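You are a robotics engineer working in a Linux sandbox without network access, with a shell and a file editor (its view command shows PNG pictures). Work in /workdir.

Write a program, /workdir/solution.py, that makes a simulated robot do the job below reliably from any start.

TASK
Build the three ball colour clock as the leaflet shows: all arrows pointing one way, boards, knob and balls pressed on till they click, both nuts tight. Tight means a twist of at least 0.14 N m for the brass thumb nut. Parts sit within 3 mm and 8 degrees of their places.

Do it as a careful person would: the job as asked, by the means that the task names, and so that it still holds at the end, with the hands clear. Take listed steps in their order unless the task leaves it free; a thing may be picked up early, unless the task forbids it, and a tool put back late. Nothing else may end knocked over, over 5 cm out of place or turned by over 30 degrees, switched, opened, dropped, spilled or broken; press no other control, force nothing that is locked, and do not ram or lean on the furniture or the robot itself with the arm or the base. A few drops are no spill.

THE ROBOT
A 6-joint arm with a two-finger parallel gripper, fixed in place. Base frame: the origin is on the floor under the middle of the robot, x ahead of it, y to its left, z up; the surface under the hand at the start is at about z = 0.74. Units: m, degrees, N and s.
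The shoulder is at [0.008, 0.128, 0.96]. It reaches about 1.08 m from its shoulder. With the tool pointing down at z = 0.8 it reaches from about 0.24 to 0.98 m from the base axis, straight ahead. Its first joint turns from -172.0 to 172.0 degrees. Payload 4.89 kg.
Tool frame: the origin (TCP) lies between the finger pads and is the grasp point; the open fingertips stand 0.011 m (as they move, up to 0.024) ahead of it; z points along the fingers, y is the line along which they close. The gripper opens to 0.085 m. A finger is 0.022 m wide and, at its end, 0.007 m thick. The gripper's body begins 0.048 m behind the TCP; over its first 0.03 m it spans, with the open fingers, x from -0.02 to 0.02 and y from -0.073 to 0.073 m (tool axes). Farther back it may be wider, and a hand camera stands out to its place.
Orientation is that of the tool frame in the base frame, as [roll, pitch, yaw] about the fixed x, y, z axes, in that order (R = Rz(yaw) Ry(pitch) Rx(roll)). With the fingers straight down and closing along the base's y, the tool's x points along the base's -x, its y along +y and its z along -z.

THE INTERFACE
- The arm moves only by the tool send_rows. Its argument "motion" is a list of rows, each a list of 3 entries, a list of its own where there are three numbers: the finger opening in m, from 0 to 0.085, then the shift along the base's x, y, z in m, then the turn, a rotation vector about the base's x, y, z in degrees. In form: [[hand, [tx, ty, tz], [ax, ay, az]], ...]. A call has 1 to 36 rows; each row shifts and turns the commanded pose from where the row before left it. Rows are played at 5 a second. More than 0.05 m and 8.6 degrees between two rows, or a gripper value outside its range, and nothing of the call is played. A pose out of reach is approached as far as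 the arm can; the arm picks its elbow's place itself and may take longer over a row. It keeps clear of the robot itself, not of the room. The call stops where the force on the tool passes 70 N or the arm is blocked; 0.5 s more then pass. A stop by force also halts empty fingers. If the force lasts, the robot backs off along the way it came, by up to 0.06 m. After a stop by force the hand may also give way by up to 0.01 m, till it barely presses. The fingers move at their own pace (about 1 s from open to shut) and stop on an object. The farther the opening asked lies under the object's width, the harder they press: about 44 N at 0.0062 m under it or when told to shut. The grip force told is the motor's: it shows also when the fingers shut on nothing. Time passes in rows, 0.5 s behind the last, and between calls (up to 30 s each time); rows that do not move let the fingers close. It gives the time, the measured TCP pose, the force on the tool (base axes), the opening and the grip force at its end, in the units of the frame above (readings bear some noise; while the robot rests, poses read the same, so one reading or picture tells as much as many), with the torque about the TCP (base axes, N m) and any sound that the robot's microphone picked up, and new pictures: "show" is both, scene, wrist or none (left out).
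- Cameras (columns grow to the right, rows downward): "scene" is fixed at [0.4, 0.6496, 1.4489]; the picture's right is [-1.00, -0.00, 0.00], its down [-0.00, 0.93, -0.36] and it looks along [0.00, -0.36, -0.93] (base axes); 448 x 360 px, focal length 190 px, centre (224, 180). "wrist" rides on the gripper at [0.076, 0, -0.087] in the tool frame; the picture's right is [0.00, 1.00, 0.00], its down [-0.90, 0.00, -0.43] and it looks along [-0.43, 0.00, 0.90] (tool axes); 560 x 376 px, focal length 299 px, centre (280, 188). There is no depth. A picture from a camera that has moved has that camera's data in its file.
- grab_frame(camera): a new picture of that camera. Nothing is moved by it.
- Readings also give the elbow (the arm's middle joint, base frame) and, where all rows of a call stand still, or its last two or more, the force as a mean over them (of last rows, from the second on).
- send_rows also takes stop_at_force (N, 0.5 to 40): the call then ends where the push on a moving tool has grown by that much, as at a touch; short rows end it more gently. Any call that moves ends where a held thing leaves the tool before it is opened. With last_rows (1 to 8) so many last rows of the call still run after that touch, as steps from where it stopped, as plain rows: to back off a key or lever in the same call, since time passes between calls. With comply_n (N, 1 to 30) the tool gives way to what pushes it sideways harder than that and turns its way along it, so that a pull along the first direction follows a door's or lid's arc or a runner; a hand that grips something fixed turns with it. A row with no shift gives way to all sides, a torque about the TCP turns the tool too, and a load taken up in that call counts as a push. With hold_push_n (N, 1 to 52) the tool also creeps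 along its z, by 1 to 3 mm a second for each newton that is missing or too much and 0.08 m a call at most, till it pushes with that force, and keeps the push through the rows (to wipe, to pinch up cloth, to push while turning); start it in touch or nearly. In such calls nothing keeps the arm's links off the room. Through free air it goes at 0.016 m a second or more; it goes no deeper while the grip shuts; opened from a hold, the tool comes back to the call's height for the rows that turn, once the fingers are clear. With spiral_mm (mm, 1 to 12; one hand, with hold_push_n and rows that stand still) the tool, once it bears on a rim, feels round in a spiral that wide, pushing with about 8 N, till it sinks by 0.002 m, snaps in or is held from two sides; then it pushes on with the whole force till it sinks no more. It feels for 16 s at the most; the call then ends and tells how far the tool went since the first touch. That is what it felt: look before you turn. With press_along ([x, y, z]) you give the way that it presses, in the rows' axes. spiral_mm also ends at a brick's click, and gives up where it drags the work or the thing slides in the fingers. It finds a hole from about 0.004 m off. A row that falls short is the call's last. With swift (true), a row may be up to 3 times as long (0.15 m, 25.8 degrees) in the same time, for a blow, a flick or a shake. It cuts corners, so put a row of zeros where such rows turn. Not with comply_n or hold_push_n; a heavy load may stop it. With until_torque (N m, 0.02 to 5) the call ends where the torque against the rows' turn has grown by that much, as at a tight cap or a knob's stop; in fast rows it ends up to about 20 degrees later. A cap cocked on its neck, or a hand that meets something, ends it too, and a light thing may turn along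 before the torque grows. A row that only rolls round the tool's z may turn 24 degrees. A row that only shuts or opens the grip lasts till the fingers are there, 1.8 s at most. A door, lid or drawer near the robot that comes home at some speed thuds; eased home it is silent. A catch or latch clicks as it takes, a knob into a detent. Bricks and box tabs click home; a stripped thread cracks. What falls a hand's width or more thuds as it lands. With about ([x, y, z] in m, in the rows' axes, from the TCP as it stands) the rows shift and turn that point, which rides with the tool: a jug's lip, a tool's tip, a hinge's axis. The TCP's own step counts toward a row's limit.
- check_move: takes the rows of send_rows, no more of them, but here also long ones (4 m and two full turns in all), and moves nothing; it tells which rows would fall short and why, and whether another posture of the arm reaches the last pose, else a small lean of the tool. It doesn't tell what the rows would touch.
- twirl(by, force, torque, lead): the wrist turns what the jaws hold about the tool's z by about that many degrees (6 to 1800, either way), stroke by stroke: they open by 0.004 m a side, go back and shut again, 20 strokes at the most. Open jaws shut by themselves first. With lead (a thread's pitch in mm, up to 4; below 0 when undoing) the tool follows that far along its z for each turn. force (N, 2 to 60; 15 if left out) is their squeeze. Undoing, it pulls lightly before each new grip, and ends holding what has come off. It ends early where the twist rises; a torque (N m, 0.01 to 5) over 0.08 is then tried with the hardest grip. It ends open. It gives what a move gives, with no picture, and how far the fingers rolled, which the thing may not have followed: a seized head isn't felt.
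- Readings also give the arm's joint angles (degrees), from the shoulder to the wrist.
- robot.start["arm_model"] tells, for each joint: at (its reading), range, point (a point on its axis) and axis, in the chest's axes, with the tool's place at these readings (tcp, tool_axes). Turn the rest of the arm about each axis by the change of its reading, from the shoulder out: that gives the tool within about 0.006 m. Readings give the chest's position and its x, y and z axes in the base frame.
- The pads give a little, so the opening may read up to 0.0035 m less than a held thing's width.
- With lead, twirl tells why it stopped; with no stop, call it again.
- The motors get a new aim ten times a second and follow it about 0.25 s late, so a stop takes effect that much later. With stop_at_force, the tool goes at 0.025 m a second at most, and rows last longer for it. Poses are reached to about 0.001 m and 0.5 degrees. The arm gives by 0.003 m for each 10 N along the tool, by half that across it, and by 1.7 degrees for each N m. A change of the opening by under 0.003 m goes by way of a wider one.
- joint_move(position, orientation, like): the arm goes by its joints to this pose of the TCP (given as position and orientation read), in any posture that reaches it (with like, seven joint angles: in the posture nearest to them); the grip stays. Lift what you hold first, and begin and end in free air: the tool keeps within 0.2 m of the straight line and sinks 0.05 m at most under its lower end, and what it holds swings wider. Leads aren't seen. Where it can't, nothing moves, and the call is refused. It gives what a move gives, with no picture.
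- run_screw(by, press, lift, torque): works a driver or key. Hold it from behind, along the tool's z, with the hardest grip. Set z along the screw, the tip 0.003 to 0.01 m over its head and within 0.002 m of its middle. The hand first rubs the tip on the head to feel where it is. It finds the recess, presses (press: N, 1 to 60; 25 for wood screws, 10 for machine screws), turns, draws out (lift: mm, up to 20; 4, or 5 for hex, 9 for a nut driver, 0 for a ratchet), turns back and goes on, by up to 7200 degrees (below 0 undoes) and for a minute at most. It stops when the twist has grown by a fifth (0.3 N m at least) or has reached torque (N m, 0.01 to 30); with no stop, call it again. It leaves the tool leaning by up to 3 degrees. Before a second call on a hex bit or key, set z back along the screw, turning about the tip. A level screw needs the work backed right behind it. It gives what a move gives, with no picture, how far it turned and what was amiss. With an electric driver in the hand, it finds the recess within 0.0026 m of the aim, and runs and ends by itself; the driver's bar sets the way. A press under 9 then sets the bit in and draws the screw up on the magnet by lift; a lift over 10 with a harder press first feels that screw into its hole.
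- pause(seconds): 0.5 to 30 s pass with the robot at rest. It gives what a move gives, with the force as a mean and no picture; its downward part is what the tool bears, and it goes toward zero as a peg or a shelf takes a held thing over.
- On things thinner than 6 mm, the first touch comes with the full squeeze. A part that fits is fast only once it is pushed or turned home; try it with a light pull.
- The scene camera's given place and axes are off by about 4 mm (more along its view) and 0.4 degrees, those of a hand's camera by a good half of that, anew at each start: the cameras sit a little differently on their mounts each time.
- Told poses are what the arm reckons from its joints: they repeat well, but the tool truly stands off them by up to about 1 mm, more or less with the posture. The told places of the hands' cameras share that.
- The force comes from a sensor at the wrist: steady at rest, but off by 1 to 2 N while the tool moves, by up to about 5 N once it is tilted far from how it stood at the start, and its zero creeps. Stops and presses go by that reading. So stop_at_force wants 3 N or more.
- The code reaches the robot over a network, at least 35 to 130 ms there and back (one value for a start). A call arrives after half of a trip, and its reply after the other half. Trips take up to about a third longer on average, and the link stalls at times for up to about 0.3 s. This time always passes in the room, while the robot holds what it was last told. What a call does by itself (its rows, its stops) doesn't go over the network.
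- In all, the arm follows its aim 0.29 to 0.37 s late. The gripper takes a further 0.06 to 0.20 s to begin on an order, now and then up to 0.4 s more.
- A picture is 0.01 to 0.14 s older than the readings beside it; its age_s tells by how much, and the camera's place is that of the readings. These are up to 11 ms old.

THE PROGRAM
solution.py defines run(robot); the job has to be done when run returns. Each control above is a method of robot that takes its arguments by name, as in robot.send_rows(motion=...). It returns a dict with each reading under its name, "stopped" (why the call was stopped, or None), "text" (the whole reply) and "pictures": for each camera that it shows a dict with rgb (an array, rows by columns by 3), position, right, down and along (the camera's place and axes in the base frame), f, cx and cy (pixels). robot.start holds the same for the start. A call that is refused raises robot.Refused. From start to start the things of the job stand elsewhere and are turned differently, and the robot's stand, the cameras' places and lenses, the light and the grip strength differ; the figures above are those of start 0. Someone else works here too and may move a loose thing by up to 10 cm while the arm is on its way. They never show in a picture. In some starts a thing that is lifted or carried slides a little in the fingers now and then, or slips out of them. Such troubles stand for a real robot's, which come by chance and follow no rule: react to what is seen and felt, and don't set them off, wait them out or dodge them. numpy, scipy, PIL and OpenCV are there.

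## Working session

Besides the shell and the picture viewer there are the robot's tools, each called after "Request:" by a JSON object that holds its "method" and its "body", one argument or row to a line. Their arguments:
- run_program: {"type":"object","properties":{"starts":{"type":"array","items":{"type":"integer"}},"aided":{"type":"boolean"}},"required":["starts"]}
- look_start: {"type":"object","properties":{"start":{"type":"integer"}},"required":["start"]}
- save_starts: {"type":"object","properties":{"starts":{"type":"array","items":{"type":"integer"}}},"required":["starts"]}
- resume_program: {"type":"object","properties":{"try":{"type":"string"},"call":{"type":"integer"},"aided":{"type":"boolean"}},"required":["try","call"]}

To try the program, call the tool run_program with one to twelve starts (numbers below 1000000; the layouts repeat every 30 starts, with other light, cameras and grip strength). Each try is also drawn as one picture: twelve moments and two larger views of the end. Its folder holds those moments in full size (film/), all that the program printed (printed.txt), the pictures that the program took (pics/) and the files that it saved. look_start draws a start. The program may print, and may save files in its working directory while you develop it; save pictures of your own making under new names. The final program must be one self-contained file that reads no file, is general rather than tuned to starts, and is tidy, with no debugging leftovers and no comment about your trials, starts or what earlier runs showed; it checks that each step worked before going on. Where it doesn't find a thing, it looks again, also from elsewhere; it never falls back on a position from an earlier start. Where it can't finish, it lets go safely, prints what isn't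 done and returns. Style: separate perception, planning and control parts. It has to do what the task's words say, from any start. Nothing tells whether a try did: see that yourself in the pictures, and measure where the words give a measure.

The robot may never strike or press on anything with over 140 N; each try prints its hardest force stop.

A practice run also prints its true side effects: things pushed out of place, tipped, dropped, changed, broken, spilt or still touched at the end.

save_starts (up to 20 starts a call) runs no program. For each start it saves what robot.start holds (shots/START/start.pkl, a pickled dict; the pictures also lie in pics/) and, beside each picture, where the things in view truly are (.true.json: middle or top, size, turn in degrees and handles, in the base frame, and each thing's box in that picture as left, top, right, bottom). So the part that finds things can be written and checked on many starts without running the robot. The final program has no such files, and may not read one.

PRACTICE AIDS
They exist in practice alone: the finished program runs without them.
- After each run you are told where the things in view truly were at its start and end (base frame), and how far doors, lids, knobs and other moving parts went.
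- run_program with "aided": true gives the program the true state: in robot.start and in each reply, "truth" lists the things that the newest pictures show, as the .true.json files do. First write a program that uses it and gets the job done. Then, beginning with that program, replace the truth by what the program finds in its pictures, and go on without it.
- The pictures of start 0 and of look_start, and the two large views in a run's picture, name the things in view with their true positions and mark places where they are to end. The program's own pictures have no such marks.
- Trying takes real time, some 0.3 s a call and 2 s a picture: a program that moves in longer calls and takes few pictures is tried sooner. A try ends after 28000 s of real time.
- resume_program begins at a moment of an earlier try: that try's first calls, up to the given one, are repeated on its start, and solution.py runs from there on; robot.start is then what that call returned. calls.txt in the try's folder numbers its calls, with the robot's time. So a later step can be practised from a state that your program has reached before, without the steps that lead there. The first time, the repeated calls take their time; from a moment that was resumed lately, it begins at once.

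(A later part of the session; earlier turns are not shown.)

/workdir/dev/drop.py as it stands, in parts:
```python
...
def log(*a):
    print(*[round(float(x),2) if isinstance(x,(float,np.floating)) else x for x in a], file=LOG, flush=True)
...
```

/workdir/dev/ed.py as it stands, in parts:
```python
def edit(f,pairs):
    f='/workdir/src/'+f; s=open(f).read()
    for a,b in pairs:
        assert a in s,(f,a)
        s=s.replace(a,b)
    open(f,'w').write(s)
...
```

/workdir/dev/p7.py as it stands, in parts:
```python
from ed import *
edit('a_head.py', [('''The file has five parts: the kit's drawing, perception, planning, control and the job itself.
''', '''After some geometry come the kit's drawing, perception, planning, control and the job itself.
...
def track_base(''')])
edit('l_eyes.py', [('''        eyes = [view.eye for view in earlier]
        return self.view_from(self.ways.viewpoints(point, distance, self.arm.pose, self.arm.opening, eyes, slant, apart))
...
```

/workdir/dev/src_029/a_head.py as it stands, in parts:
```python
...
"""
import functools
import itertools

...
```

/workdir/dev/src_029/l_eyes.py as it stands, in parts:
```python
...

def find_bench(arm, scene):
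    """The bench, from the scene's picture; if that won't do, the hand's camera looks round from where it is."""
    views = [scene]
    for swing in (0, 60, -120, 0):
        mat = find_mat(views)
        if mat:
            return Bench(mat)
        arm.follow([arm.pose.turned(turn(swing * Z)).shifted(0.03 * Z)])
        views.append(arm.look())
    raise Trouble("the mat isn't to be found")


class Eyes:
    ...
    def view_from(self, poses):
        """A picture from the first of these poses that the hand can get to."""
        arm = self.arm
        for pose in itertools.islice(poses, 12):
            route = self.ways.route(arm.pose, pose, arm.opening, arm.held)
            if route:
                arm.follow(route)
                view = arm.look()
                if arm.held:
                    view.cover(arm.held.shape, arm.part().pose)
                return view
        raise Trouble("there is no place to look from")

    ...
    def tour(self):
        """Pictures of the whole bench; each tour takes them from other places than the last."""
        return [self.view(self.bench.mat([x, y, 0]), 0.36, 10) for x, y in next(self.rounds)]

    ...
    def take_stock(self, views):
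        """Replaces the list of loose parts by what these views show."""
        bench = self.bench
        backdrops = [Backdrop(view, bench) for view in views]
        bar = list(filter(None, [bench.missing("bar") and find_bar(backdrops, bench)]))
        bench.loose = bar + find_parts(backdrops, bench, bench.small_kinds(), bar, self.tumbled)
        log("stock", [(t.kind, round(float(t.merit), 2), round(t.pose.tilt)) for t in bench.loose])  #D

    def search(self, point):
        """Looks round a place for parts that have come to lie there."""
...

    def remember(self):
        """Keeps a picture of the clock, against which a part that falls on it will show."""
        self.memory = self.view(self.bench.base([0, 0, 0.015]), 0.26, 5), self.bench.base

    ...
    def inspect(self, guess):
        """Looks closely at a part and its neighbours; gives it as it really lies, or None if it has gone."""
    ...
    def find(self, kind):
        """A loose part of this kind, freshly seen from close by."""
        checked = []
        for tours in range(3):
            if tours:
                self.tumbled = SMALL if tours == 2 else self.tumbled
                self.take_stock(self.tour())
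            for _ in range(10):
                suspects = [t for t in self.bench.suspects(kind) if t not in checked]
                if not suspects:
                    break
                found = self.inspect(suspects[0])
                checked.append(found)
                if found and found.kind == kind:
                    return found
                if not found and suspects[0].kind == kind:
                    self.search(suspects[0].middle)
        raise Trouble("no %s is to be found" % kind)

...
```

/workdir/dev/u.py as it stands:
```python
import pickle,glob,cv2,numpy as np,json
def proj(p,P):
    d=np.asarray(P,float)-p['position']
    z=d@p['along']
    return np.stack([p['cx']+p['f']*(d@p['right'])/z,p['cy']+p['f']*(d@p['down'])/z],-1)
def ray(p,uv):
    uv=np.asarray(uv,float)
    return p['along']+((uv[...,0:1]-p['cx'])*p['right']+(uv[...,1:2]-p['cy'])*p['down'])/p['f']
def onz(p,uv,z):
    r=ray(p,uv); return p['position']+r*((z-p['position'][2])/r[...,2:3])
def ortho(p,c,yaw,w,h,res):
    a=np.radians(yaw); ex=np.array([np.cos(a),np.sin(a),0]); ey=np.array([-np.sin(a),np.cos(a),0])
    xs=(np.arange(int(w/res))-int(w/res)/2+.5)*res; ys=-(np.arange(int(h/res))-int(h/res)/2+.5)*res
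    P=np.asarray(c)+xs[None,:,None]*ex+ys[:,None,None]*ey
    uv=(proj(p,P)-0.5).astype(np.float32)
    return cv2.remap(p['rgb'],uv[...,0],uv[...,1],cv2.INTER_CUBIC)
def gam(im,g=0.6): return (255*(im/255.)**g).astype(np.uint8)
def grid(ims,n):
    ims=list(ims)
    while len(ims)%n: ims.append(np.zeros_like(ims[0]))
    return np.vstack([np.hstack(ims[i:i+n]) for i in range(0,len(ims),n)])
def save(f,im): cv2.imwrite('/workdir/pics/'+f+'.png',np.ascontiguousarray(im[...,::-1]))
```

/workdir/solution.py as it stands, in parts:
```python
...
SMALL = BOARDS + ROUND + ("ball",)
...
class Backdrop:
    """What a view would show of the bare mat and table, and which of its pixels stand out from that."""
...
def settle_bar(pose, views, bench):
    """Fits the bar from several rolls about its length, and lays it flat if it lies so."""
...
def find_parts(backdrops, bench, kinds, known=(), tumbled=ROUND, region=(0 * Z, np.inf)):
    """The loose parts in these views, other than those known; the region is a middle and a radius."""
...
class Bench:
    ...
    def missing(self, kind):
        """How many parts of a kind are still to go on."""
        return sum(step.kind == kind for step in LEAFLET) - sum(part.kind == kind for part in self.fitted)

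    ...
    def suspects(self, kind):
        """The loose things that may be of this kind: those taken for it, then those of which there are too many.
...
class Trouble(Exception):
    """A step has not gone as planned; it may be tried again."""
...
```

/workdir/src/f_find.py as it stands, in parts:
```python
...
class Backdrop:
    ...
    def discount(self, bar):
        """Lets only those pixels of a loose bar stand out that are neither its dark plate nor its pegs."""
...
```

View /workdir/pics/a.png

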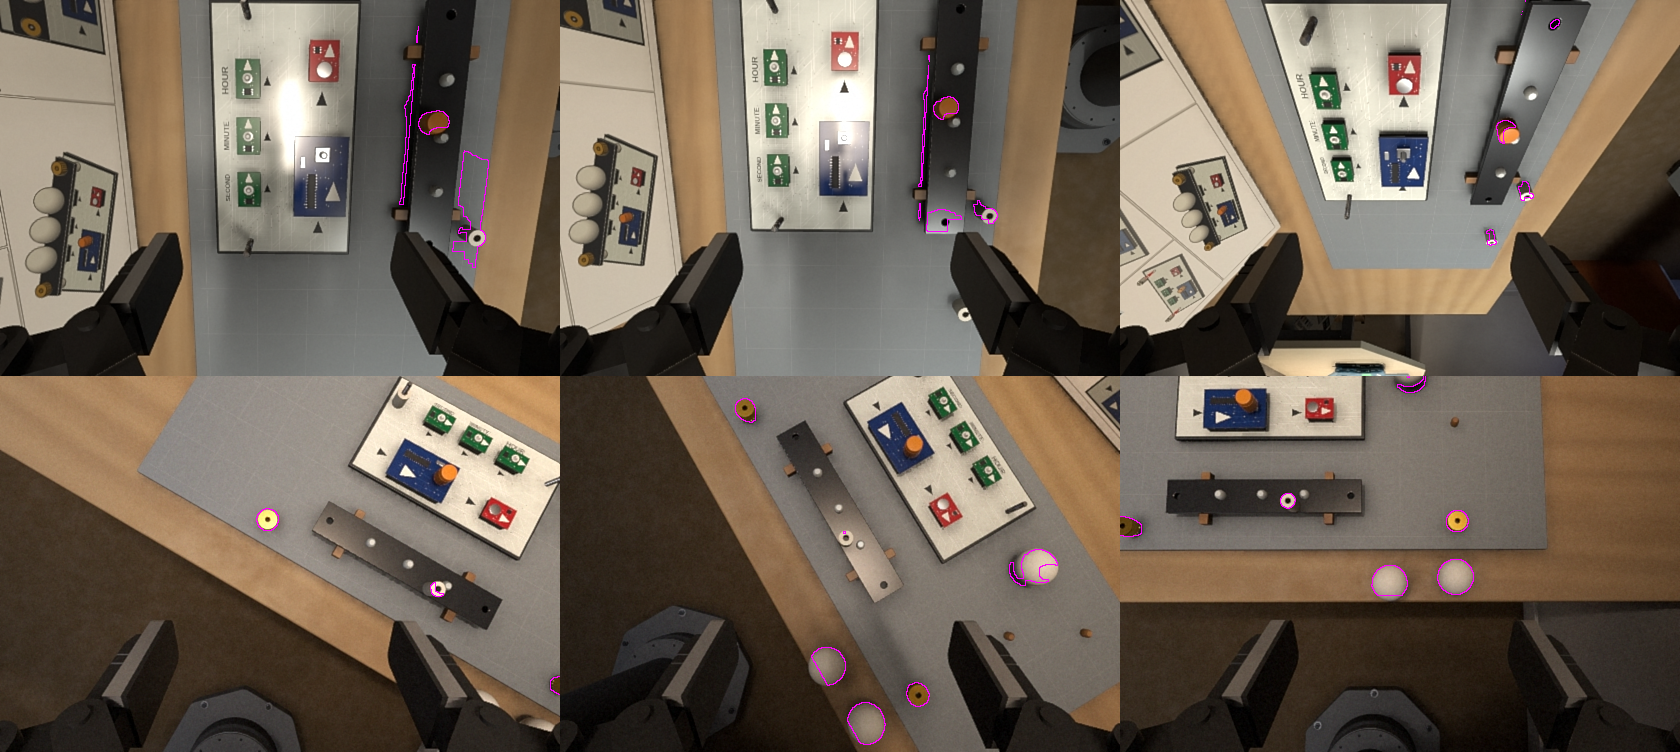

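```bash
cd /workdir/dev; cat > p10.py <<'E'
from ed import *
edit('a_head.py',[('import functools\n','import contextlib\nimport functools\n')])
edit('l_eyes.py',[
('''def find_bench(arm, scene):''','''class NoView(Trouble):
    """The hand's camera can't be taken to where it would show a place."""


def find_bench(arm, scene):'''),
('raise Trouble("there is no place to look from")','raise NoView("there is no place to look from")'),
('''    def remember(self):''','''    def search_bar(self, kind):
        """Looks for a part that has come to lie on the loose bar."""
        bench = self.bench
        bar = next((thing for thing in bench.loose if thing.kind == "bar"), None)
        if bar is None or sum(thing.kind == kind for thing in bench.loose) >= bench.missing(kind):
            return
        views = self.views(bar.middle, 0.26, (5, 25, 25))
        bar.pose = settle_bar(bar.pose, views, bench).pose
        backdrops = [Backdrop(view, bench) for view in views]
        for backdrop in backdrops:
            backdrop.discount(bar)
        others = [thing for thing in bench.loose if thing is not bar]
        bench.loose += find_parts(backdrops, bench, [kind], others, SMALL, (bar.middle, 0.12))
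        log("on bar", [(t.kind, round(float(t.merit), 2), round(t.pose.tilt)) for t in bench.loose])  #D

    def remember(self):'''),
('''                self.take_stock(self.tour())
            for _ in range(10):''','''                self.take_stock(self.tour())
                self.search_bar(kind)
            for _ in range(10):'''),
('''                found = self.inspect(suspects[0])
                checked.append(found)
                if found and found.kind == kind:
                    return found
                if not found and suspects[0].kind == kind:
                    self.search(suspects[0].middle)
''','''                checked.append(suspects[0])
                with contextlib.suppress(NoView):
                    found = self.inspect(suspects[0])
                    checked.append(found)
                    if found and found.kind == kind:
                        return found
                    if not found and suspects[0].kind == kind:
                        self.search(suspects[0].middle)
''')])
E
python3 p10.py; cd ..; cat mk.sh; cat dev/drop.py 2>/dev/null | head -40; sh mk.sh final; python3 dev/chk.py; wc solution.py
```

```text
#!/bin/sh
# sh mk.sh dbg -> development build with logs; sh mk.sh final -> clean build
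if [ "$1" = final ]; then cat src/[a-y]_*.py | grep -v '#D$' > solution.py; else cat src/[a-y]_*.py dev/$1.py > solution.py; fi
python3 -m py_compile solution.py


import pickle, time
np.set_printoptions(precision=2, suppress=True, linewidth=200)
NAMES={'clock':'base','black':'bar','cream':'spacer','blue':'blue','red':'red','green':'green','orange':'knob','brass':'nut','white':'ball'}
def log(*a):
    print(*[round(float(x),2) if isinstance(x,(float,np.floating)) else x for x in a], file=LOG, flush=True)
def against_truth(arm, thing):
    if thing is None: return ''
    c=[t for t in arm.truth if NAMES.get(t['name'].split()[0])==thing.kind]
    if not c: return ''
    t=min(c,key=lambda t:np.linalg.norm(thing.middle-t['centre']))
    return 'T: %s yaw %.0f tilt %s'%(np.round((thing.middle-t['centre'])*1000,1), wrap(thing.pose.yaw-t['yaw']) if thing.kind in BOARDS+('bar',) else 0, t['tilt'])
def reversed_support(view, held):
    if held.kind not in BOARDS: return ''
    return 'rev %.2f'%find_held(view, held.at(held.pose @ flat_pose([0,0,0],180)))[1]
def keep_state(job):
    b=job.bench; P=lambda q: None if q is None else (q.R,q.p); T=lambda t:(t.kind,P(t.pose),t.merit,t.unseen)
    STATES.append(dict(call=job.arm.robot.calls,mat=P(b.mat),leaflet=P(b.leaflet),base=P(b.base),mount=P(job.arm.mount),fitted=[T(t) for t in b.fitted],loose=[T(t) for t in b.loose]))
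STATES=[]
class Rec:
    def __init__(s,robot): s.r=robot; s.start=robot.start; s.Refused=robot.Refused; s.log=[s.strip(robot.start)]; s.calls=0
    def strip(s,o):
        o=dict(o); o['pictures']={k:{a:b for a,b in v.items() if a!='rgb'} for k,v in (o.get('pictures') or {}).items()}; return o
    def __getattr__(s,name):
        def call(**k):
            o=getattr(s.r,name)(**k); s.calls+=1; s.log.append((name,k,s.strip(o))); return o
        return call
_run=run
def run(robot):
    global LOG, print
    LOG=open('log.txt','w'); rec=Rec(robot); t0=time.process_time(); import builtins
    def print(*a,**k):
        builtins.print(*a,**k)
        if 'file' not in k: builtins.print('>>>',*a,file=LOG)
    try: _run(rec)
    except Exception:
        import traceback; print(traceback.format_exc()[-900:])
    finally:
        pickle.dump(STATES,open('states.pkl','wb')); pickle.dump(rec.log,open('log.pkl','wb')); print('cpu',round(time.process_time()-t0),'calls',rec.calls); LOG.close()
undefined set()
unused ['_', 'run']
unknown attrs set()
long [] lines 2364
  2364  14626 116601 solution.py
```

```bash
cd /workdir/dev; cat > p11.py <<'E'
from ed import *
edit('l_eyes.py',[
('''        bar = next((thing for thing in bench.loose if thing.kind == "bar"), None)
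        if bar is None or sum(thing.kind == kind for thing in bench.loose) >= bench.missing(kind):
            return
''','''        bar = next((thing for thing in bench.loose if thing.kind == "bar"), None)
        if bar is None or kind == "bar":
            return
'''),
('''        """A loose part of this kind, freshly seen from close by."""
        checked = []
        for tours in range(3):
            if tours:
                self.tumbled = SMALL if tours == 2 else self.tumbled
                self.take_stock(self.tour())
                self.search_bar(kind)
''','''        """A loose part of this kind, freshly seen from close by; the search is widened till there is one."""
        checked = []
        for where in ("last seen", "bench", "bar", "bench, any way up"):
            if where == "bar":
                self.search_bar(kind)
            elif where != "last seen":
                self.tumbled = self.tumbled if where == "bench" else SMALL
                self.take_stock(self.tour())
''')])
E
python3 p11.py; cd ..; sh mk.sh final; python3 dev/chk.py; cp solution.py dev/sol_030.py; grep -n "def find(self" -A26 solution.py
```

```text
undefined set()
unused ['_', 'run']
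unknown attrs set()
long [] lines 2365
1913:    def find(self, kind):
1914-        """A loose part of this kind, freshly seen from close by; the search is widened till there is one."""
1915-        checked = []
1916-        for where in ("last seen", "bench", "bar", "bench, any way up"):
1917-            if where == "bar":
1918-                self.search_bar(kind)
1919-            elif where != "last seen":
1920-                self.tumbled = self.tumbled if where == "bench" else SMALL
1921-                self.take_stock(self.tour())
1922-            for _ in range(10):
1923-                suspects = [t for t in self.bench.suspects(kind) if t not in checked]
1924-                if not suspects:
1925-                    break
1926-                checked.append(suspects[0])
1927-                with contextlib.suppress(NoView):
1928-                    found = self.inspect(suspects[0])
1929-                    checked.append(found)
1930-                    if found and found.kind == kind:
1931-                        return found
1932-                    if not found and suspects[0].kind == kind:
1933-                        self.search(suspects[0].middle)
1934-        raise Trouble("no %s is to be found" % kind)
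1935-
1936-    def track(self, views, others=()):
1937-        """Brings the base's pose up to date; tells whether these views show it about where it was."""
1938-        for doubt in (1.0, 6.0):
1939-            found = track_base(views, self.bench, doubt, others)
```

Request:
{"method": "run_program", "body": {
  "starts": [183,185,186,188,190,192,193,194,195,197,201,204]
}}

```text
start 183: the program ran to its end; ended at 1236 s after 496 calls; force stops 0; side effects: none; picture: runs/030_start183/film.png
truly, at the start (base frame, m): clock kit base middle [0.552, 0.524, 0.768], turned -134.0 degrees; black ball bar middle [0.449, 0.377, 0.762], turned -33.0 degrees; cream spacer middle [0.213, 0.511, 0.749], turned -49.0 degrees; cream spacer middle [0.297, 0.525, 0.757], turned -38.0 degrees; blue controller board middle [0.393, 0.605, 0.76], turned -173.0 degrees; red timekeeper board middle [0.201, 0.729, 0.746], turned -5.0 degrees; green lamp board middle [0.281, 0.779, 0.747], turned -9.0 degrees; green lamp board middle [0.274, 0.717, 0.747], turned 107.0 degrees; green lamp board middle [0.458, 0.641, 0.755], turned 150.0 degrees; orange setting knob middle [0.537, 0.666, 0.747], turned -66.0 degrees; brass thumb nut middle [0.602, 0.254, 0.755], turned -146.0 degrees; white diffuser ball middle [0.721, 0.448, 0.768], turned -25.0 degrees; white diffuser ball middle [0.657, 0.373, 0.768], turned 162.0 degrees; white diffuser ball middle [0.629, 0.179, 0.768], turned -116.0 degrees
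truly, at the end (base frame, m): clock kit base middle [0.553, 0.524, 0.768], turned -134.0 degrees; black ball bar middle [0.575, 0.503, 0.781], turned -134.0 degrees; blue controller board middle [0.554, 0.572, 0.768], turned -134.0 degrees; red timekeeper board middle [0.488, 0.503, 0.763], turned -134.0 degrees; orange setting knob middle [0.54, 0.557, 0.779], turned -14.0 degrees; brass thumb nut middle [0.641, 0.572, 0.786], turned 148.0 degrees; brass thumb nut middle [0.507, 0.435, 0.789], turned 42.0 degrees; white diffuser ball middle [0.543, 0.47, 0.801], turned -25.0 degrees; white diffuser ball middle [0.575, 0.503, 0.8], turned -6.0 degrees; white diffuser ball middle [0.607, 0.536, 0.8], turned -115.0 degrees; grey project board middle [0.526, 0.467, 0.749], turned -45.0 degrees; colour clock leaflet middle [0.806, 0.65, 0.873], turned -33.0 degrees
The clock is built.

start 185: the program ran to its end; ended at 1414 s after 556 calls; force stops 0; side effects: none; picture: runs/030_start185/film.png
truly, at the start (base frame, m): clock kit base middle [0.42, 0.431, 0.769], turned -45.0 degrees; black ball bar middle [0.327, 0.338, 0.765], turned -45.0 degrees; cream spacer middle [0.261, 0.479, 0.757], turned 90.0 degrees; cream spacer middle [0.16, 0.553, 0.757], turned -45.0 degrees; blue controller board middle [0.296, 0.558, 0.76], turned -90.0 degrees; red timekeeper board middle [0.198, 0.356, 0.746], turned -98.0 degrees; green lamp board middle [0.281, 0.274, 0.747], turned -130.0 degrees; green lamp board middle [0.135, 0.675, 0.747], turned 82.0 degrees; green lamp board middle [0.122, 0.446, 0.752], turned -65.0 degrees; orange setting knob middle [0.194, 0.537, 0.755], turned 172.0 degrees; brass thumb nut middle [0.595, 0.076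, 0.747], turned 59.0 degrees; brass thumb nut middle [0.715, 0.283, 0.747], turned -177.0 degrees; white diffuser ball middle [0.563, 0.126, 0.768], turned -130.0 degrees; white diffuser ball middle [0.605, 0.205, 0.768], turned 86.0 degrees; white diffuser ball middle [0.519, 0.233, 0.768], turned -166.0 degrees; grey project board middle [0.385, 0.396, 0.749], turned -45.0 degrees
truly, at the end (base frame, m): clock kit base middle [0.419, 0.431, 0.769], turned -45.0 degrees; black ball bar middle [0.441, 0.451, 0.782], turned 135.0 degrees; blue controller board middle [0.372, 0.433, 0.77], turned -45.0 degrees; red timekeeper board middle [0.439, 0.366, 0.763], turned -45.0 degrees; orange setting knob middle [0.386, 0.419, 0.78], turned 92.0 degrees; brass thumb nut middle [0.373, 0.52, 0.788], turned -158.0 degrees; brass thumb nut middle [0.509, 0.384, 0.788], turned -9.0 degrees; white diffuser ball middle [0.473, 0.419, 0.801], turned -160.0 degrees; white diffuser ball middle [0.408, 0.484, 0.801], turned 146.0 degrees; white diffuser ball middle [0.441, 0.451, 0.801], turned 59.0 degrees; grey project board middle [0.385, 0.396, 0.749], turned -45.0 degrees; colour clock leaflet middle [0.562, 0.641, 0.873], turned -33.0 degrees
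left nut: the part slipped out of the fingers
The clock is built.

start 186: the program ran to its end; ended at 1210 s after 488 calls; force stops 0; side effects: none; picture: runs/030_start186/film.png
truly, at the start (base frame, m): clock kit base middle [0.526, 0.608, 0.769], turned -45.0 degrees; black ball bar middle [0.433, 0.515, 0.765], turned -45.0 degrees; cream spacer middle [0.425, 0.388, 0.749], turned 165.0 degrees; cream spacer middle [0.367, 0.446, 0.749], turned 37.0 degrees; blue controller board middle [0.369, 0.774, 0.76], turned -39.0 degrees; green lamp board middle [0.532, 0.741, 0.751], turned -45.0 degrees; orange setting knob middle [0.309, 0.528, 0.747], turned -41.0 degrees; brass thumb nut middle [0.299, 0.602, 0.755], turned -134.0 degrees; brass thumb nut middle [0.564, 0.344, 0.755], turned -45.0 degrees; white diffuser ball middle [0.518, 0.302, 0.76], turned 155.0 degrees; white diffuser ball middle [0.464, 0.348, 0.76], turned -129.0 degrees; white diffuser ball middle [0.652, 0.506, 0.768], turned -144.0 degrees; grey project board middle [0.491, 0.573, 0.749], turned -45.0 degrees
truly, at the end (base frame, m): clock kit base middle [0.526, 0.608, 0.769], turned -45.0 degrees; black ball bar middle [0.547, 0.63, 0.782], turned 135.0 degrees; blue controller board middle [0.479, 0.61, 0.77], turned -45.0 degrees; red timekeeper board middle [0.546, 0.543, 0.763], turned -44.0 degrees; orange setting knob middle [0.493, 0.596, 0.78], turned -61.0 degrees; brass thumb nut middle [0.615, 0.562, 0.788], turned -139.0 degrees; brass thumb nut middle [0.479, 0.697, 0.788], turned 102.0 degrees; white diffuser ball middle [0.547, 0.63, 0.801], turned -70.0 degrees; white diffuser ball middle [0.58, 0.597, 0.801], turned 52.0 degrees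; white diffuser ball middle [0.515, 0.662, 0.801], turned 157.0 degrees; grey project board middle [0.491, 0.573, 0.749], turned -45.0 degrees; colour clock leaflet middle [0.697, 0.821, 0.873], turned -37.0 degrees
The clock is built.

start 188: the program ran to its end; ended at 1246 s after 487 calls; force stops 0; side effects: none; picture: runs/030_start188/film.png
truly, at the start (base frame, m): clock kit base middle [0.397, 0.543, 0.769], turned -24.0 degrees; black ball bar middle [0.213, 0.424, 0.753], turned -36.0 degrees; blue controller board middle [0.219, 0.667, 0.76], turned 49.0 degrees; red timekeeper board middle [0.0, 0.686, 0.746], turned -27.0 degrees; green lamp board middle [0.077, 0.588, 0.755], turned -23.0 degrees; green lamp board middle [0.125, 0.651, 0.755], turned 135.0 degrees; green lamp board middle [0.325, 0.687, 0.755], turned -44.0 degrees; brass thumb nut middle [0.552, 0.32, 0.755], turned 95.0 degrees; brass thumb nut middle [0.662, 0.367, 0.756], turned 22.0 degrees; white diffuser ball middle [0.368, 0.293, 0.768], turned 130.0 degrees; white diffuser ball middle [0.445, 0.348, 0.768], turned 126.0 degrees; white diffuser ball middle [0.502, 0.416, 0.768], turned 146.0 degrees; grey project board middle [0.349, 0.502, 0.749], turned -45.0 degrees
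truly, at the end (base frame, m): clock kit base middle [0.397, 0.543, 0.769], turned -24.0 degrees; black ball bar middle [0.41, 0.571, 0.782], turned -24.0 degrees; blue controller board middle [0.352, 0.528, 0.77], turned -24.0 degrees; red timekeeper board middle [0.439, 0.489, 0.764], turned -24.0 degrees; orange setting knob middle [0.371, 0.52, 0.78], turned -27.0 degrees; brass thumb nut middle [0.322, 0.609, 0.788], turned -170.0 degrees; brass thumb nut middle [0.497, 0.531, 0.788], turned 143.0 degrees; white diffuser ball middle [0.41, 0.571, 0.801], turned 16.0 degrees; white diffuser ball middle [0.368, 0.59, 0.801], turned 27.0 degrees; white diffuser ball middle [0.452, 0.553, 0.801], turned 17.0 degrees; grey project board middle [0.349, 0.502, 0.749], turned -45.0 degrees; colour clock leaflet middle [0.591, 0.728, 0.873], turned -39.0 degrees
The clock is built.

start 190: the program ran to its end; ended at 1584 s after 619 calls; force stops 0; side effects: none; picture: runs/030_start190/film.png
truly, at the start (base frame, m): clock kit base middle [0.385, 0.467, 0.769], turned -45.0 degrees; black ball bar middle [0.291, 0.332, 0.762], turned -77.0 degrees; blue controller board middle [0.186, 0.573, 0.76], turned -14.0 degrees; red timekeeper board middle [0.221, 0.753, 0.75], turned 2.0 degrees; green lamp board middle [0.225, 0.511, 0.755], turned -128.0 degrees; green lamp board middle [0.302, 0.713, 0.747], turned -136.0 degrees; green lamp board middle [0.014, 0.657, 0.747], turned -25.0 degrees; orange setting knob middle [0.478, 0.542, 0.747], turned -98.0 degrees; brass thumb nut middle [0.627, 0.337, 0.755], turned 87.0 degrees; brass thumb nut middle [0.524, 0.194, 0.755], turned -137.0 degrees; white diffuser ball middle [0.577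, 0.387, 0.768], turned -164.0 degrees; white diffuser ball middle [0.701, 0.179, 0.76], turned -102.0 degrees; white diffuser ball middle [0.35, 0.175, 0.76], turned 43.0 degrees; grey project board middle [0.349, 0.431, 0.749], turned -45.0 degrees
truly, at the end (base frame, m): clock kit base middle [0.384, 0.466, 0.769], turned -45.0 degrees; black ball bar middle [0.405, 0.488, 0.782], turned 135.0 degrees; blue controller board middle [0.337, 0.468, 0.77], turned -45.0 degrees; red timekeeper board middle [0.404, 0.401, 0.763], turned -45.0 degrees; orange setting knob middle [0.351, 0.454, 0.78], turned 124.0 degrees; brass thumb nut middle [0.474, 0.42, 0.788], turned 108.0 degrees; brass thumb nut middle [0.337, 0.555, 0.788], turned -82.0 degrees; white diffuser ball middle [0.405, 0.488, 0.801], turned -118.0 degrees; white diffuser ball middle [0.372, 0.521, 0.801], turned 0.0 degrees; white diffuser ball middle [0.437, 0.456, 0.801], turned -106.0 degrees; grey project board middle [0.349, 0.431, 0.749], turned -45.0 degrees; colour clock leaflet middle [0.516, 0.721, 0.873], turned -53.0 degrees
left ball: the part doesn't go on
The clock is built.

start 192: the program ran to its end; ended at 1196 s after 493 calls; force stops 0; side effects: none; picture: runs/030_start192/film.png
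truly, at the start (base frame, m): clock kit base middle [0.491, 0.502, 0.769], turned -45.0 degrees; black ball bar middle [0.397, 0.409, 0.765], turned -45.0 degrees; blue controller board middle [0.173, 0.683, 0.756], turned 165.0 degrees; red timekeeper board middle [0.214, 0.758, 0.746], turned 50.0 degrees; green lamp board middle [0.407, 0.641, 0.755], turned -114.0 degrees; green lamp board middle [0.387, 0.783, 0.747], turned 126.0 degrees; green lamp board middle [0.142, 0.571, 0.752], turned -41.0 degrees; orange setting knob middle [0.25, 0.508, 0.755], turned 78.0 degrees; brass thumb nut middle [0.664, 0.347, 0.755], turned 49.0 degrees; brass thumb nut middle [0.684, 0.215, 0.747], turned -133.0 degrees; white diffuser ball middle [0.6, 0.291, 0.768], turned 104.0 degrees; white diffuser ball middle [0.396, 0.283, 0.76], turned 168.0 degrees; white diffuser ball middle [0.871, 0.248, 0.76], turned -63.0 degrees; grey project board middle [0.455, 0.467, 0.749], turned -45.0 degrees
truly, at the end (base frame, m): clock kit base middle [0.491, 0.502, 0.769], turned -45.0 degrees; black ball bar middle [0.512, 0.524, 0.782], turned -45.0 degrees; blue controller board middle [0.443, 0.504, 0.77], turned -45.0 degrees; red timekeeper board middle [0.51, 0.437, 0.764], turned -45.0 degrees; orange setting knob middle [0.457, 0.49, 0.78], turned -101.0 degrees; brass thumb nut middle [0.444, 0.591, 0.788], turned 4.0 degrees; brass thumb nut middle [0.58, 0.455, 0.788], turned 148.0 degrees; white diffuser ball middle [0.544, 0.491, 0.801], turned -1.0 degrees; white diffuser ball middle [0.512, 0.524, 0.801], turned 34.0 degrees; white diffuser ball middle [0.48, 0.556, 0.801], turned 162.0 degrees; grey project board middle [0.455, 0.467, 0.749], turned -45.0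 degrees; colour clock leaflet middle [0.657, 0.74, 0.873], turned -51.0 degrees
The clock is built.

start 193: the program ran to its end; ended at 1298 s after 522 calls; force stops 0; side effects: none; picture: runs/030_start193/film.png
truly, at the start (base frame, m): clock kit base middle [0.561, 0.573, 0.769], turned -45.0 degrees; black ball bar middle [0.468, 0.479, 0.765], turned -45.0 degrees; cream spacer middle [0.197, 0.78, 0.749], turned 7.0 degrees; blue controller board middle [0.345, 0.478, 0.752], turned -46.0 degrees; red timekeeper board middle [0.486, 0.75, 0.754], turned 80.0 degrees; green lamp board middle [0.204, 0.694, 0.747], turned 111.0 degrees; green lamp board middle [0.205, 0.613, 0.747], turned 158.0 degrees; green lamp board middle [0.253, 0.559, 0.747], turned -94.0 degrees; orange setting knob middle [0.27, 0.68, 0.755], turned 154.0 degrees; brass thumb nut middle [0.892, 0.37, 0.747], turned -14.0 degrees; brass thumb nut middle [0.771, 0.221, 0.747], turned -136.0 degrees; white diffuser ball middle [0.673, 0.412, 0.768], turned -49.0 degrees; white diffuser ball middle [0.833, 0.427, 0.768], turned 22.0 degrees; white diffuser ball middle [0.508, 0.311, 0.76], turned 100.0 degrees
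truly, at the end (base frame, m): clock kit base middle [0.561, 0.573, 0.769], turned -45.0 degrees; black ball bar middle [0.583, 0.593, 0.782], turned -45.0 degrees; blue controller board middle [0.514, 0.575, 0.77], turned -45.0 degrees; red timekeeper board middle [0.581, 0.508, 0.764], turned -46.0 degrees; orange setting knob middle [0.528, 0.561, 0.78], turned -142.0 degrees; brass thumb nut middle [0.651, 0.526, 0.788], turned 31.0 degrees; brass thumb nut middle [0.515, 0.662, 0.788], turned 44.0 degrees; white diffuser ball middle [0.583, 0.593, 0.801], turned -154.0 degrees; white diffuser ball middle [0.615, 0.561, 0.801], turned -128.0 degrees; white diffuser ball middle [0.55, 0.626, 0.801], turned -171.0 degrees; grey project board middle [0.526, 0.537, 0.749], turned -45.0 degrees; colour clock leaflet middle [0.767, 0.747, 0.873], turned -53.0 degrees
left spacer: the part is no longer there
The clock is built.

start 194: the program ran to its end; ended at 1368 s after 554 calls; force stops 0; side effects: none; picture: runs/030_start194/film.png
truly, at the start (base frame, m): clock kit base middle [0.503, 0.605, 0.769], turned 140.0 degrees; black ball bar middle [0.379, 0.518, 0.762], turned 152.0 degrees; cream spacer middle [0.163, 0.795, 0.749], turned -146.0 degrees; cream spacer middle [0.421, 0.826, 0.757], turned -169.0 degrees; blue controller board middle [0.248, 0.849, 0.76], turned -142.0 degrees; red timekeeper board middle [0.171, 0.71, 0.754], turned -165.0 degrees; green lamp board middle [0.563, 0.693, 0.755], turned 134.0 degrees; green lamp board middle [0.234, 0.718, 0.755], turned -83.0 degrees; green lamp board middle [0.322, 0.885, 0.755], turned -153.0 degrees; orange setting knob middle [0.367, 0.911, 0.748], turned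 127.0 degrees; brass thumb nut middle [0.672, 0.421, 0.755], turned -157.0 degrees; brass thumb nut middle [0.544, 0.31, 0.75], turned -29.0 degrees; white diffuser ball middle [0.801, 0.552, 0.76], turned -56.0 degrees; white diffuser ball middle [0.675, 0.322, 0.76], turned 21.0 degrees; white diffuser ball middle [0.48, 0.362, 0.76], turned -139.0 degrees
truly, at the end (base frame, m): clock kit base middle [0.503, 0.605, 0.769], turned 140.0 degrees; black ball bar middle [0.485, 0.582, 0.782], turned 140.0 degrees; blue controller board middle [0.551, 0.607, 0.77], turned 140.0 degrees; red timekeeper board middle [0.477, 0.668, 0.763], turned 140.0 degrees; orange setting knob middle [0.535, 0.62, 0.78], turned 88.0 degrees; brass thumb nut middle [0.558, 0.521, 0.788], turned -158.0 degrees; brass thumb nut middle [0.41, 0.643, 0.788], turned -113.0 degrees; white diffuser ball middle [0.52, 0.552, 0.801], turned 9.0 degrees; white diffuser ball middle [0.449, 0.611, 0.801], turned 87.0 degrees; white diffuser ball middle [0.485, 0.582, 0.801], turned 121.0 degrees; grey project board middle [0.455, 0.608, 0.749], turned -45.0 degrees; colour clock leaflet middle [0.657, 0.858, 0.873], turned -55.0 degrees
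The clock is built.

start 195: the program ran to its end; ended at 1271 s after 508 calls; force stops 0; side effects: none; picture: runs/030_start195/film.png
truly, at the start (base frame, m): clock kit base middle [0.455, 0.679, 0.769], turned -45.0 degrees; black ball bar middle [0.362, 0.585, 0.765], turned -45.0 degrees; cream spacer middle [0.206, 0.704, 0.757], turned 43.0 degrees; cream spacer middle [0.269, 0.619, 0.757], turned 57.0 degrees; blue controller board middle [0.27, 0.731, 0.76], turned 0.0 degrees; red timekeeper board middle [0.083, 0.763, 0.746], turned -140.0 degrees; green lamp board middle [0.525, 0.536, 0.755], turned 170.0 degrees; green lamp board middle [0.373, 0.943, 0.747], turned 30.0 degrees; orange setting knob middle [0.322, 0.482, 0.747], turned -9.0 degrees; brass thumb nut middle [0.571, 0.375, 0.755], turned 179.0 degrees; brass thumb nut middle [0.461, 0.458, 0.755], turned 8.0 degrees; white diffuser ball middle [0.779, 0.493, 0.76], turned 102.0 degrees; white diffuser ball middle [0.457, 0.338, 0.76], turned -167.0 degrees; white diffuser ball middle [0.619, 0.535, 0.768], turned 40.0 degrees; grey project board middle [0.42, 0.643, 0.749], turned -45.0 degrees
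truly, at the end (base frame, m): clock kit base middle [0.455, 0.679, 0.769], turned -45.0 degrees; black ball bar middle [0.476, 0.701, 0.782], turned -45.0 degrees; blue controller board middle [0.408, 0.681, 0.77], turned -45.0 degrees; red timekeeper board middle [0.475, 0.614, 0.764], turned -45.0 degrees; orange setting knob middle [0.422, 0.667, 0.78], turned -100.0 degrees; brass thumb nut middle [0.544, 0.632, 0.788], turned -111.0 degrees; brass thumb nut middle [0.409, 0.768, 0.788], turned -35.0 degrees; white diffuser ball middle [0.509, 0.668, 0.801], turned 132.0 degrees; white diffuser ball middle [0.444, 0.733, 0.801], turned 73.0 degrees; white diffuser ball middle [0.476, 0.701, 0.801], turned -125.0 degrees; grey project board middle [0.42, 0.644, 0.749], turned -45.0 degrees; colour clock leaflet middle [0.643, 0.832, 0.873], turned -44.0 degrees
left green board: the part is no longer there
The clock is built.

start 197: the program ran to its end; ended at 1296 s after 496 calls; force stops 0; side effects: none; picture: runs/030_start197/film.png
truly, at the start (base frame, m): clock kit base middle [0.455, 0.467, 0.769], turned -45.0 degrees; black ball bar middle [0.192, 0.605, 0.755], turned -44.0 degrees; cream spacer middle [0.095, 0.54, 0.749], turned 78.0 degrees; cream spacer middle [0.263, 0.628, 0.757], turned -157.0 degrees; blue controller board middle [0.38, 0.64, 0.76], turned -132.0 degrees; red timekeeper board middle [0.264, 0.404, 0.754], turned -8.0 degrees; green lamp board middle [0.151, 0.494, 0.753], turned -8.0 degrees; green lamp board middle [0.213, 0.753, 0.747], turned 18.0 degrees; orange setting knob middle [0.295, 0.766, 0.747], turned -86.0 degrees; white diffuser ball middle [0.612, 0.41, 0.768], turned -69.0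 degrees; white diffuser ball middle [0.664, 0.279, 0.768], turned -118.0 degrees; white diffuser ball middle [0.496, 0.231, 0.768], turned -115.0 degrees
truly, at the end (base frame, m): clock kit base middle [0.455, 0.466, 0.769], turned -45.0 degrees; black ball bar middle [0.476, 0.487, 0.782], turned -45.0 degrees; blue controller board middle [0.408, 0.468, 0.77], turned -45.0 degrees; red timekeeper board middle [0.475, 0.401, 0.763], turned -45.0 degrees; orange setting knob middle [0.422, 0.454, 0.78], turned 39.0 degrees; brass thumb nut middle [0.544, 0.42, 0.788], turned -16.0 degrees; brass thumb nut middle [0.408, 0.555, 0.788], turned 53.0 degrees; white diffuser ball middle [0.508, 0.454, 0.801], turned -113.0 degrees; white diffuser ball middle [0.476, 0.487, 0.801], turned 17.0 degrees; white diffuser ball middle [0.444, 0.52, 0.801], turned -160.0 degrees; grey project board middle [0.42, 0.431, 0.749], turned -45.0 degrees; colour clock leaflet middle [0.552, 0.738, 0.873], turned -38.0 degrees
The clock is built.

start 201: the program ran to its end; ended at 1666 s after 669 calls; force stops 0; side effects: none; picture: runs/030_start201/film.png
truly, at the start (base frame, m): clock kit base middle [0.414, 0.544, 0.769], turned -56.0 degrees; black ball bar middle [0.287, 0.407, 0.758], turned 93.0 degrees; cream spacer middle [0.136, 0.724, 0.757], turned -40.0 degrees; blue controller board middle [0.261, 0.912, 0.752], turned 14.0 degrees; red timekeeper board middle [0.312, 0.829, 0.746], turned -73.0 degrees; green lamp board middle [0.03, 0.734, 0.747], turned 139.0 degrees; green lamp board middle [0.074, 0.561, 0.752], turned 80.0 degrees; green lamp board middle [0.116, 0.686, 0.755], turned 16.0 degrees; orange setting knob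 middle [0.315, 0.675, 0.755], turned -169.0 degrees; brass thumb nut middle [0.331, 0.256, 0.747], turned -72.0 degrees; brass thumb nut middle [0.629, 0.447, 0.747], turned -98.0 degrees; white diffuser ball middle [0.549, 0.278, 0.768], turned -63.0 degrees; white diffuser ball middle [0.49, 0.199, 0.768], turned 159.0 degrees; white diffuser ball middle [0.46, 0.356, 0.768], turned -50.0 degrees
truly, at the end (base frame, m): clock kit base middle [0.414, 0.544, 0.769], turned -56.0 degrees; black ball bar middle [0.439, 0.561, 0.782], turned 124.0 degrees; blue controller board middle [0.367, 0.555, 0.77], turned -56.0 degrees; red timekeeper board middle [0.421, 0.476, 0.764], turned -55.0 degrees; orange setting knob middle [0.379, 0.538, 0.78], turned 102.0 degrees; brass thumb nut middle [0.493, 0.482, 0.788], turned 166.0 degrees; brass thumb nut middle [0.384, 0.64, 0.788], turned -45.0 degrees; white diffuser ball middle [0.465, 0.523, 0.801], turned -103.0 degrees; white diffuser ball middle [0.413, 0.599, 0.801], turned 17.0 degrees; white diffuser ball middle [0.439, 0.561, 0.801], turned 162.0 degrees; colour clock leaflet middle [0.588, 0.735, 0.873], turned -33.0 degrees; grey project board middle [0.349, 0.502, 0.749], turned -45.0 degrees
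blue board: the part slipped out of the fingers
blue board: the part slipped out of the fingers
right ball: the part doesn't go on
The clock is built.

start 204: the program ran to its end; ended at 1406 s after 542 calls; force stops 0; side effects: none; picture: runs/030_start204/film.png
truly, at the start (base frame, m): clock kit base middle [0.443, 0.483, 0.769], turned 151.0 degrees; black ball bar middle [0.362, 0.373, 0.765], turned -45.0 degrees; blue controller board middle [0.162, 0.602, 0.76], turned -139.0 degrees; red timekeeper board middle [0.196, 0.735, 0.746], turned -92.0 degrees; green lamp board middle [0.133, 0.683, 0.747], turned 151.0 degrees; green lamp board middle [0.219, 0.383, 0.747], turned 106.0 degrees; green lamp board middle [0.307, 0.725, 0.755], turned -98.0 degrees; orange setting knob middle [0.492, 0.311, 0.755], turned -5.0 degrees; brass thumb nut middle [0.445, 0.195, 0.75], turned -144.0 degrees; brass thumb nut middle [0.589, 0.185, 0.755], turned -46.0 degrees; white diffuser ball middle [0.535, 0.158, 0.768], turned -124.0 degrees; white diffuser ball middle [0.591, 0.397, 0.768], turned 135.0 degrees; white diffuser ball middle [0.725, 0.187, 0.76], turned 58.0 degrees; grey project board middle [0.42, 0.431, 0.749], turned -45.0 degrees
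truly, at the end (base frame, m): clock kit base middle [0.443, 0.482, 0.769], turned 151.0 degrees; black ball bar middle [0.428, 0.457, 0.782], turned -29.0 degrees; blue controller board middle [0.489, 0.494, 0.77], turned 151.0 degrees; red timekeeper board middle [0.406, 0.54, 0.763], turned 151.0 degrees; orange setting knob middle [0.472, 0.503, 0.78], turned 94.0 degrees; brass thumb nut middle [0.345, 0.503, 0.788], turned 133.0 degrees; brass thumb nut middle [0.513, 0.41, 0.788], turned -7.0 degrees; white diffuser ball middle [0.428, 0.457, 0.801], turned 27.0 degrees; white diffuser ball middle [0.468, 0.435, 0.801], turned 16.0 degrees; white diffuser ball middle [0.388, 0.479, 0.801], turned 149.0 degrees; grey project board middle [0.42, 0.431, 0.749], turned -45.0 degrees; colour clock leaflet middle [0.584, 0.708, 0.873], turned -57.0 degrees
The clock is built.
```

```bash
cd /workdir; cmp solution.py dev/sol_030.py && echo same; cat dev/end028.py | cut -c1-260 | head -30; cat dev/ver.py; ls runs/030_start183 | head; ls runs/030_start183/pics | tail -3
```

```text
same
# true end: base(x,y,yaw), bar, blue, red, knob, nuts, balls
E={
120:((.456,.466,-45),[('bar',.477,.488,.782,135),('blue',.408,.468,.77,-44),('red',.475,.401,.764,-45),('knob',.422,.454,.78),('nut',.545,.42,.788),('nut',.409,.555,.788),('ball',.444,.52,.801),('ball',.477,.488,.801),('ball',.509,.456,.801)]),
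121:((.349,.502,-45),[('bar',.371,.523,.782,135),('blue',.302,.504,.77,-45),('red',.369,.437,.765,-46),('knob',.316,.49,.78),('nut',.303,.591,.788),('nut',.438,.455,.788),('ball',.403,.49,.801),('ball',.371,.523,.801),('ball',.338,.556,.801)]),
122:((.384,.537,-45),[('bar',.406,.559,.782,-45),('blue',.337,.539,.77,-45),('red',.404,.472,.763,-45),('knob',.351,.525,.78),('nut',.338,.626,.788),('nut',.474,.49,.788),('ball',.406,.559,.801),('ball',.373,.591,.801),('ball',.438,.526,.801)]),
124:((.384,.608,-45),[('bar',.406,.629,.782,-45),('blue',.337,.61,.77,-45),('red',.404,.543,.763,-45),('knob',.351,.596,.78),('nut',.338,.697,.788),('nut',.473,.561,.788),('ball',.438,.597,.801),('ball',.373,.662,.801),('ball',.406,.629,.801)]),
127:((.416,.581,-58),[('bar',.441,.597,.782,-58),('blue',.37,.594,.77,-58),('red',.421,.513,.763,-58),('knob',.381,.577,.78),('nut',.39,.678,.788),('nut',.492,.516,.788),('ball',.416,.636,.801),('ball',.466,.558,.801),('ball',.441,.597,.801)]),
129:((.349,.573,-45),[('bar',.37,.594,.782,135),('blue',.302,.575,.77,-45),('red',.369,.508,.764,-45),('knob',.316,.561,.78),('nut',.438,.526,.788),('nut',.303,.662,.788),('ball',.403,.562,.801),('ball',.338,.627,.801),('ball',.37,.594,.801)]),
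136:((.525,.467,-45),[('bar',.547,.488,.782,-45),('blue',.478,.469,.77,-45),('red',.545,.402,.763,-45),('knob',.492,.455,.78),('nut',.615,.42,.788),('nut',.479,.556,.788),('ball',.579,.456,.801),('ball',.514,.521,.801),('ball',.547,.488,.801)]),
139:((.526,.467,-45),[('bar',.547,.488,.782,135),('blue',.479,.469,.77,-45),('red',.546,.402,.763,-45),('knob',.493,.455,.78),('nut',.615,.42,.788),('nut',.479,.556,.788),('ball',.58,.456,.801),('ball',.547,.488,.801),('ball',.514,.521,.801)]),
142:((.526,.538,-45),[('bar',.547,.559,.782,-45),('blue',.479,.54,.77,-45),('red',.546,.472,.763,-45),('knob',.493,.526,.78),('nut',.48,.627,.788),('nut',.615,.491,.788),('ball',.579,.527,.801),('ball',.515,.592,.801),('ball',.547,.559,.801)]),
146:((.491,.431,-45),[('bar',.512,.452,.782,135),('blue',.443,.433,.77,-45),('red',.51,.366,.763,-45),('knob',.457,.419,.78),('nut',.444,.52,.788),('nut',.58,.384,.788),('ball',.544,.42,.801),('ball',.512,.452,.801),('ball',.479,.485,.801)]),
148:((.491,.502,-45),[('bar',.512,.523,.782,135),('blue',.443,.504,.77,-45),('red',.511,.437,.763,-44),('knob',.458,.49,.78),('nut',.58,.456,.788),('nut',.444,.591,.788),('ball',.512,.523,.801),('ball',.479,.556,.801),('ball',.544,.491,.801)]),
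149:((.345,.583,144),[('bar',.328,.559,.782,-36),('blue',.393,.588,.77,144),('red',.316,.644,.763,144),('knob',.376,.6,.78),('nut',.25,.615,.788),('nut',.406,.502,.788),('ball',.291,.586,.801),('ball',.365,.532,.801),('ball',.328,.559,.801)]),
}
import sys,importlib
from u import *
from PIL import Image
import os
run=sys.argv[1]; E=importlib.import_module('end'+run).E
S={'bar':[(0,30,782)],'blue':[(-35,-32,770)],'red':[(60,-32,763.3)],'knob':[(-15,-32,779.5)],'nut':[(-96,30,788),(96,30,788)],'ball':[(x,30,800.5) for x in(-46,0,46)]}
a,b=[],[]
for n,(base,parts) in E.items():
    c,s=np.cos(np.radians(base[2])),np.sin(np.radians(base[2])); worst=0; wy=0
    for p in parts:
        d=(np.array(p[1:3])-base[:2])*1000; q=np.array([c*d[0]+s*d[1],-s*d[0]+c*d[1],p[3]*1000])
        worst=max(worst,min(np.linalg.norm(q-t) for t in S[p[0]]))
        if len(p)>4: wy=max(wy,abs((p[4]-base[2]+90)%180-90) if p[0]=='bar' else abs((p[4]-base[2]+180)%360-180))
    pics=[]
    for f in sorted(glob.glob(f'/workdir/runs/{run}_start{n}/pics/*_wrist.json'),key=lambda f:int(os.path.basename(f).split('_')[0])):
        p={k:np.array(v) for k,v in json.load(open(f)).items()}; v=np.array([*base[:2],0.763])-p['position']
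        uv=proj(p,[*base[:2],0.763])
        if abs(np.linalg.norm(v)-0.26)<0.006 and np.linalg.norm(uv-[280,137])<12: p['rgb']=np.array(Image.open(f[:-4]+'png').convert('RGB')); pics.append(p)
    print(n,'worst offset mm %.1f'%worst,'worst turn',wy,'overviews',len(pics))
    def o(p):
        im=gam(ortho(p,[*base[:2],0.768],base[2],0.25,0.15,0.0006),0.8).copy(); cv2.putText(im,str(n),(4,16),0,0.55,(255,0,255),2); return im
    a.append(o(pics[len(pics)>=15 and int(sys.argv[2]) or 6])); b.append(o(pics[-1]))
save('a',grid(a,3)); save('b',grid(b,3))
calls.txt
film
film.png
pics
printed.txt
solution.py
547_wrist.png
549_wrist.json
549_wrist.png
```

```bash
cd /workdir/dev; export OMP_NUM_THREADS=1; cat > end030.py <<'E'
E={
183:((.553,.524,-134),[('bar',.575,.503,.781,-134),('blue',.554,.572,.768,-134),('red',.488,.503,.763,-134),('knob',.54,.557,.779),('nut',.641,.572,.786),('nut',.507,.435,.789),('ball',.543,.47,.801),('ball',.575,.503,.8),('ball',.607,.536,.8)]),
185:((.419,.431,-45),[('bar',.441,.451,.782,135),('blue',.372,.433,.77,-45),('red',.439,.366,.763,-45),('knob',.386,.419,.78),('nut',.373,.52,.788),('nut',.509,.384,.788),('ball',.473,.419,.801),('ball',.408,.484,.801),('ball',.441,.451,.801)]),
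186:((.526,.608,-45),[('bar',.547,.63,.782,135),('blue',.479,.61,.77,-45),('red',.546,.543,.763,-44),('knob',.493,.596,.78),('nut',.615,.562,.788),('nut',.479,.697,.788),('ball',.547,.63,.801),('ball',.58,.597,.801),('ball',.515,.662,.801)]),
188:((.397,.543,-24),[('bar',.41,.571,.782,-24),('blue',.352,.528,.77,-24),('red',.439,.489,.764,-24),('knob',.371,.52,.78),('nut',.322,.609,.788),('nut',.497,.531,.788),('ball',.41,.571,.801),('ball',.368,.59,.801),('ball',.452,.553,.801)]),
190:((.384,.466,-45),[('bar',.405,.488,.782,135),('blue',.337,.468,.77,-45),('red',.404,.401,.763,-45),('knob',.351,.454,.78),('nut',.474,.42,.788),('nut',.337,.555,.788),('ball',.405,.488,.801),('ball',.372,.521,.801),('ball',.437,.456,.801)]),
192:((.491,.502,-45),[('bar',.512,.524,.782,-45),('blue',.443,.504,.77,-45),('red',.51,.437,.764,-45),('knob',.457,.49,.78),('nut',.444,.591,.788),('nut',.58,.455,.788),('ball',.544,.491,.801),('ball',.512,.524,.801),('ball',.48,.556,.801)]),
193:((.561,.573,-45),[('bar',.583,.593,.782,-45),('blue',.514,.575,.77,-45),('red',.581,.508,.764,-46),('knob',.528,.561,.78),('nut',.651,.526,.788),('nut',.515,.662,.788),('ball',.583,.593,.801),('ball',.615,.561,.801),('ball',.55,.626,.801)]),
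194:((.503,.605,140),[('bar',.485,.582,.782,140),('blue',.551,.607,.77,140),('red',.477,.668,.763,140),('knob',.535,.62,.78),('nut',.558,.521,.788),('nut',.41,.643,.788),('ball',.52,.552,.801),('ball',.449,.611,.801),('ball',.485,.582,.801)]),
195:((.455,.679,-45),[('bar',.476,.701,.782,-45),('blue',.408,.681,.77,-45),('red',.475,.614,.764,-45),('knob',.422,.667,.78),('nut',.544,.632,.788),('nut',.409,.768,.788),('ball',.509,.668,.801),('ball',.444,.733,.801),('ball',.476,.701,.801)]),
197:((.455,.466,-45),[('bar',.476,.487,.782,-45),('blue',.408,.468,.77,-45),('red',.475,.401,.763,-45),('knob',.422,.454,.78),('nut',.544,.42,.788),('nut',.408,.555,.788),('ball',.508,.454,.801),('ball',.476,.487,.801),('ball',.444,.52,.801)]),
201:((.414,.544,-56),[('bar',.439,.561,.782,124),('blue',.367,.555,.77,-56),('red',.421,.476,.764,-55),('knob',.379,.538,.78),('nut',.493,.482,.788),('nut',.384,.64,.788),('ball',.465,.523,.801),('ball',.413,.599,.801),('ball',.439,.561,.801)]),
204:((.443,.482,151),[('bar',.428,.457,.782,-29),('blue',.489,.494,.77,151),('red',.406,.54,.763,151),('knob',.472,.503,.78),('nut',.345,.503,.788),('nut',.513,.41,.788),('ball',.428,.457,.801),('ball',.468,.435,.801),('ball',.388,.479,.801)]),
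}
E
rm -f ../pics/a.png ../pics/b.png; python3 ver.py 030 8
```

```text
183 worst offset mm 2.1 worst turn 0 overviews 15
185 worst offset mm 1.5 worst turn 0 overviews 16
186 worst offset mm 1.0 worst turn 1 overviews 15
188 worst offset mm 1.6 worst turn 0 overviews 15
190 worst offset mm 1.6 worst turn 0 overviews 15
192 worst offset mm 1.1 worst turn 0 overviews 15
193 worst offset mm 1.5 worst turn 1 overviews 15
194 worst offset mm 1.4 worst turn 0 overviews 15
195 worst offset mm 1.0 worst turn 0 overviews 15
197 worst offset mm 1.1 worst turn 0 overviews 15
201 worst offset mm 1.2 worst turn 1 overviews 17
204 worst offset mm 1.8 worst turn 0 overviews 15
```

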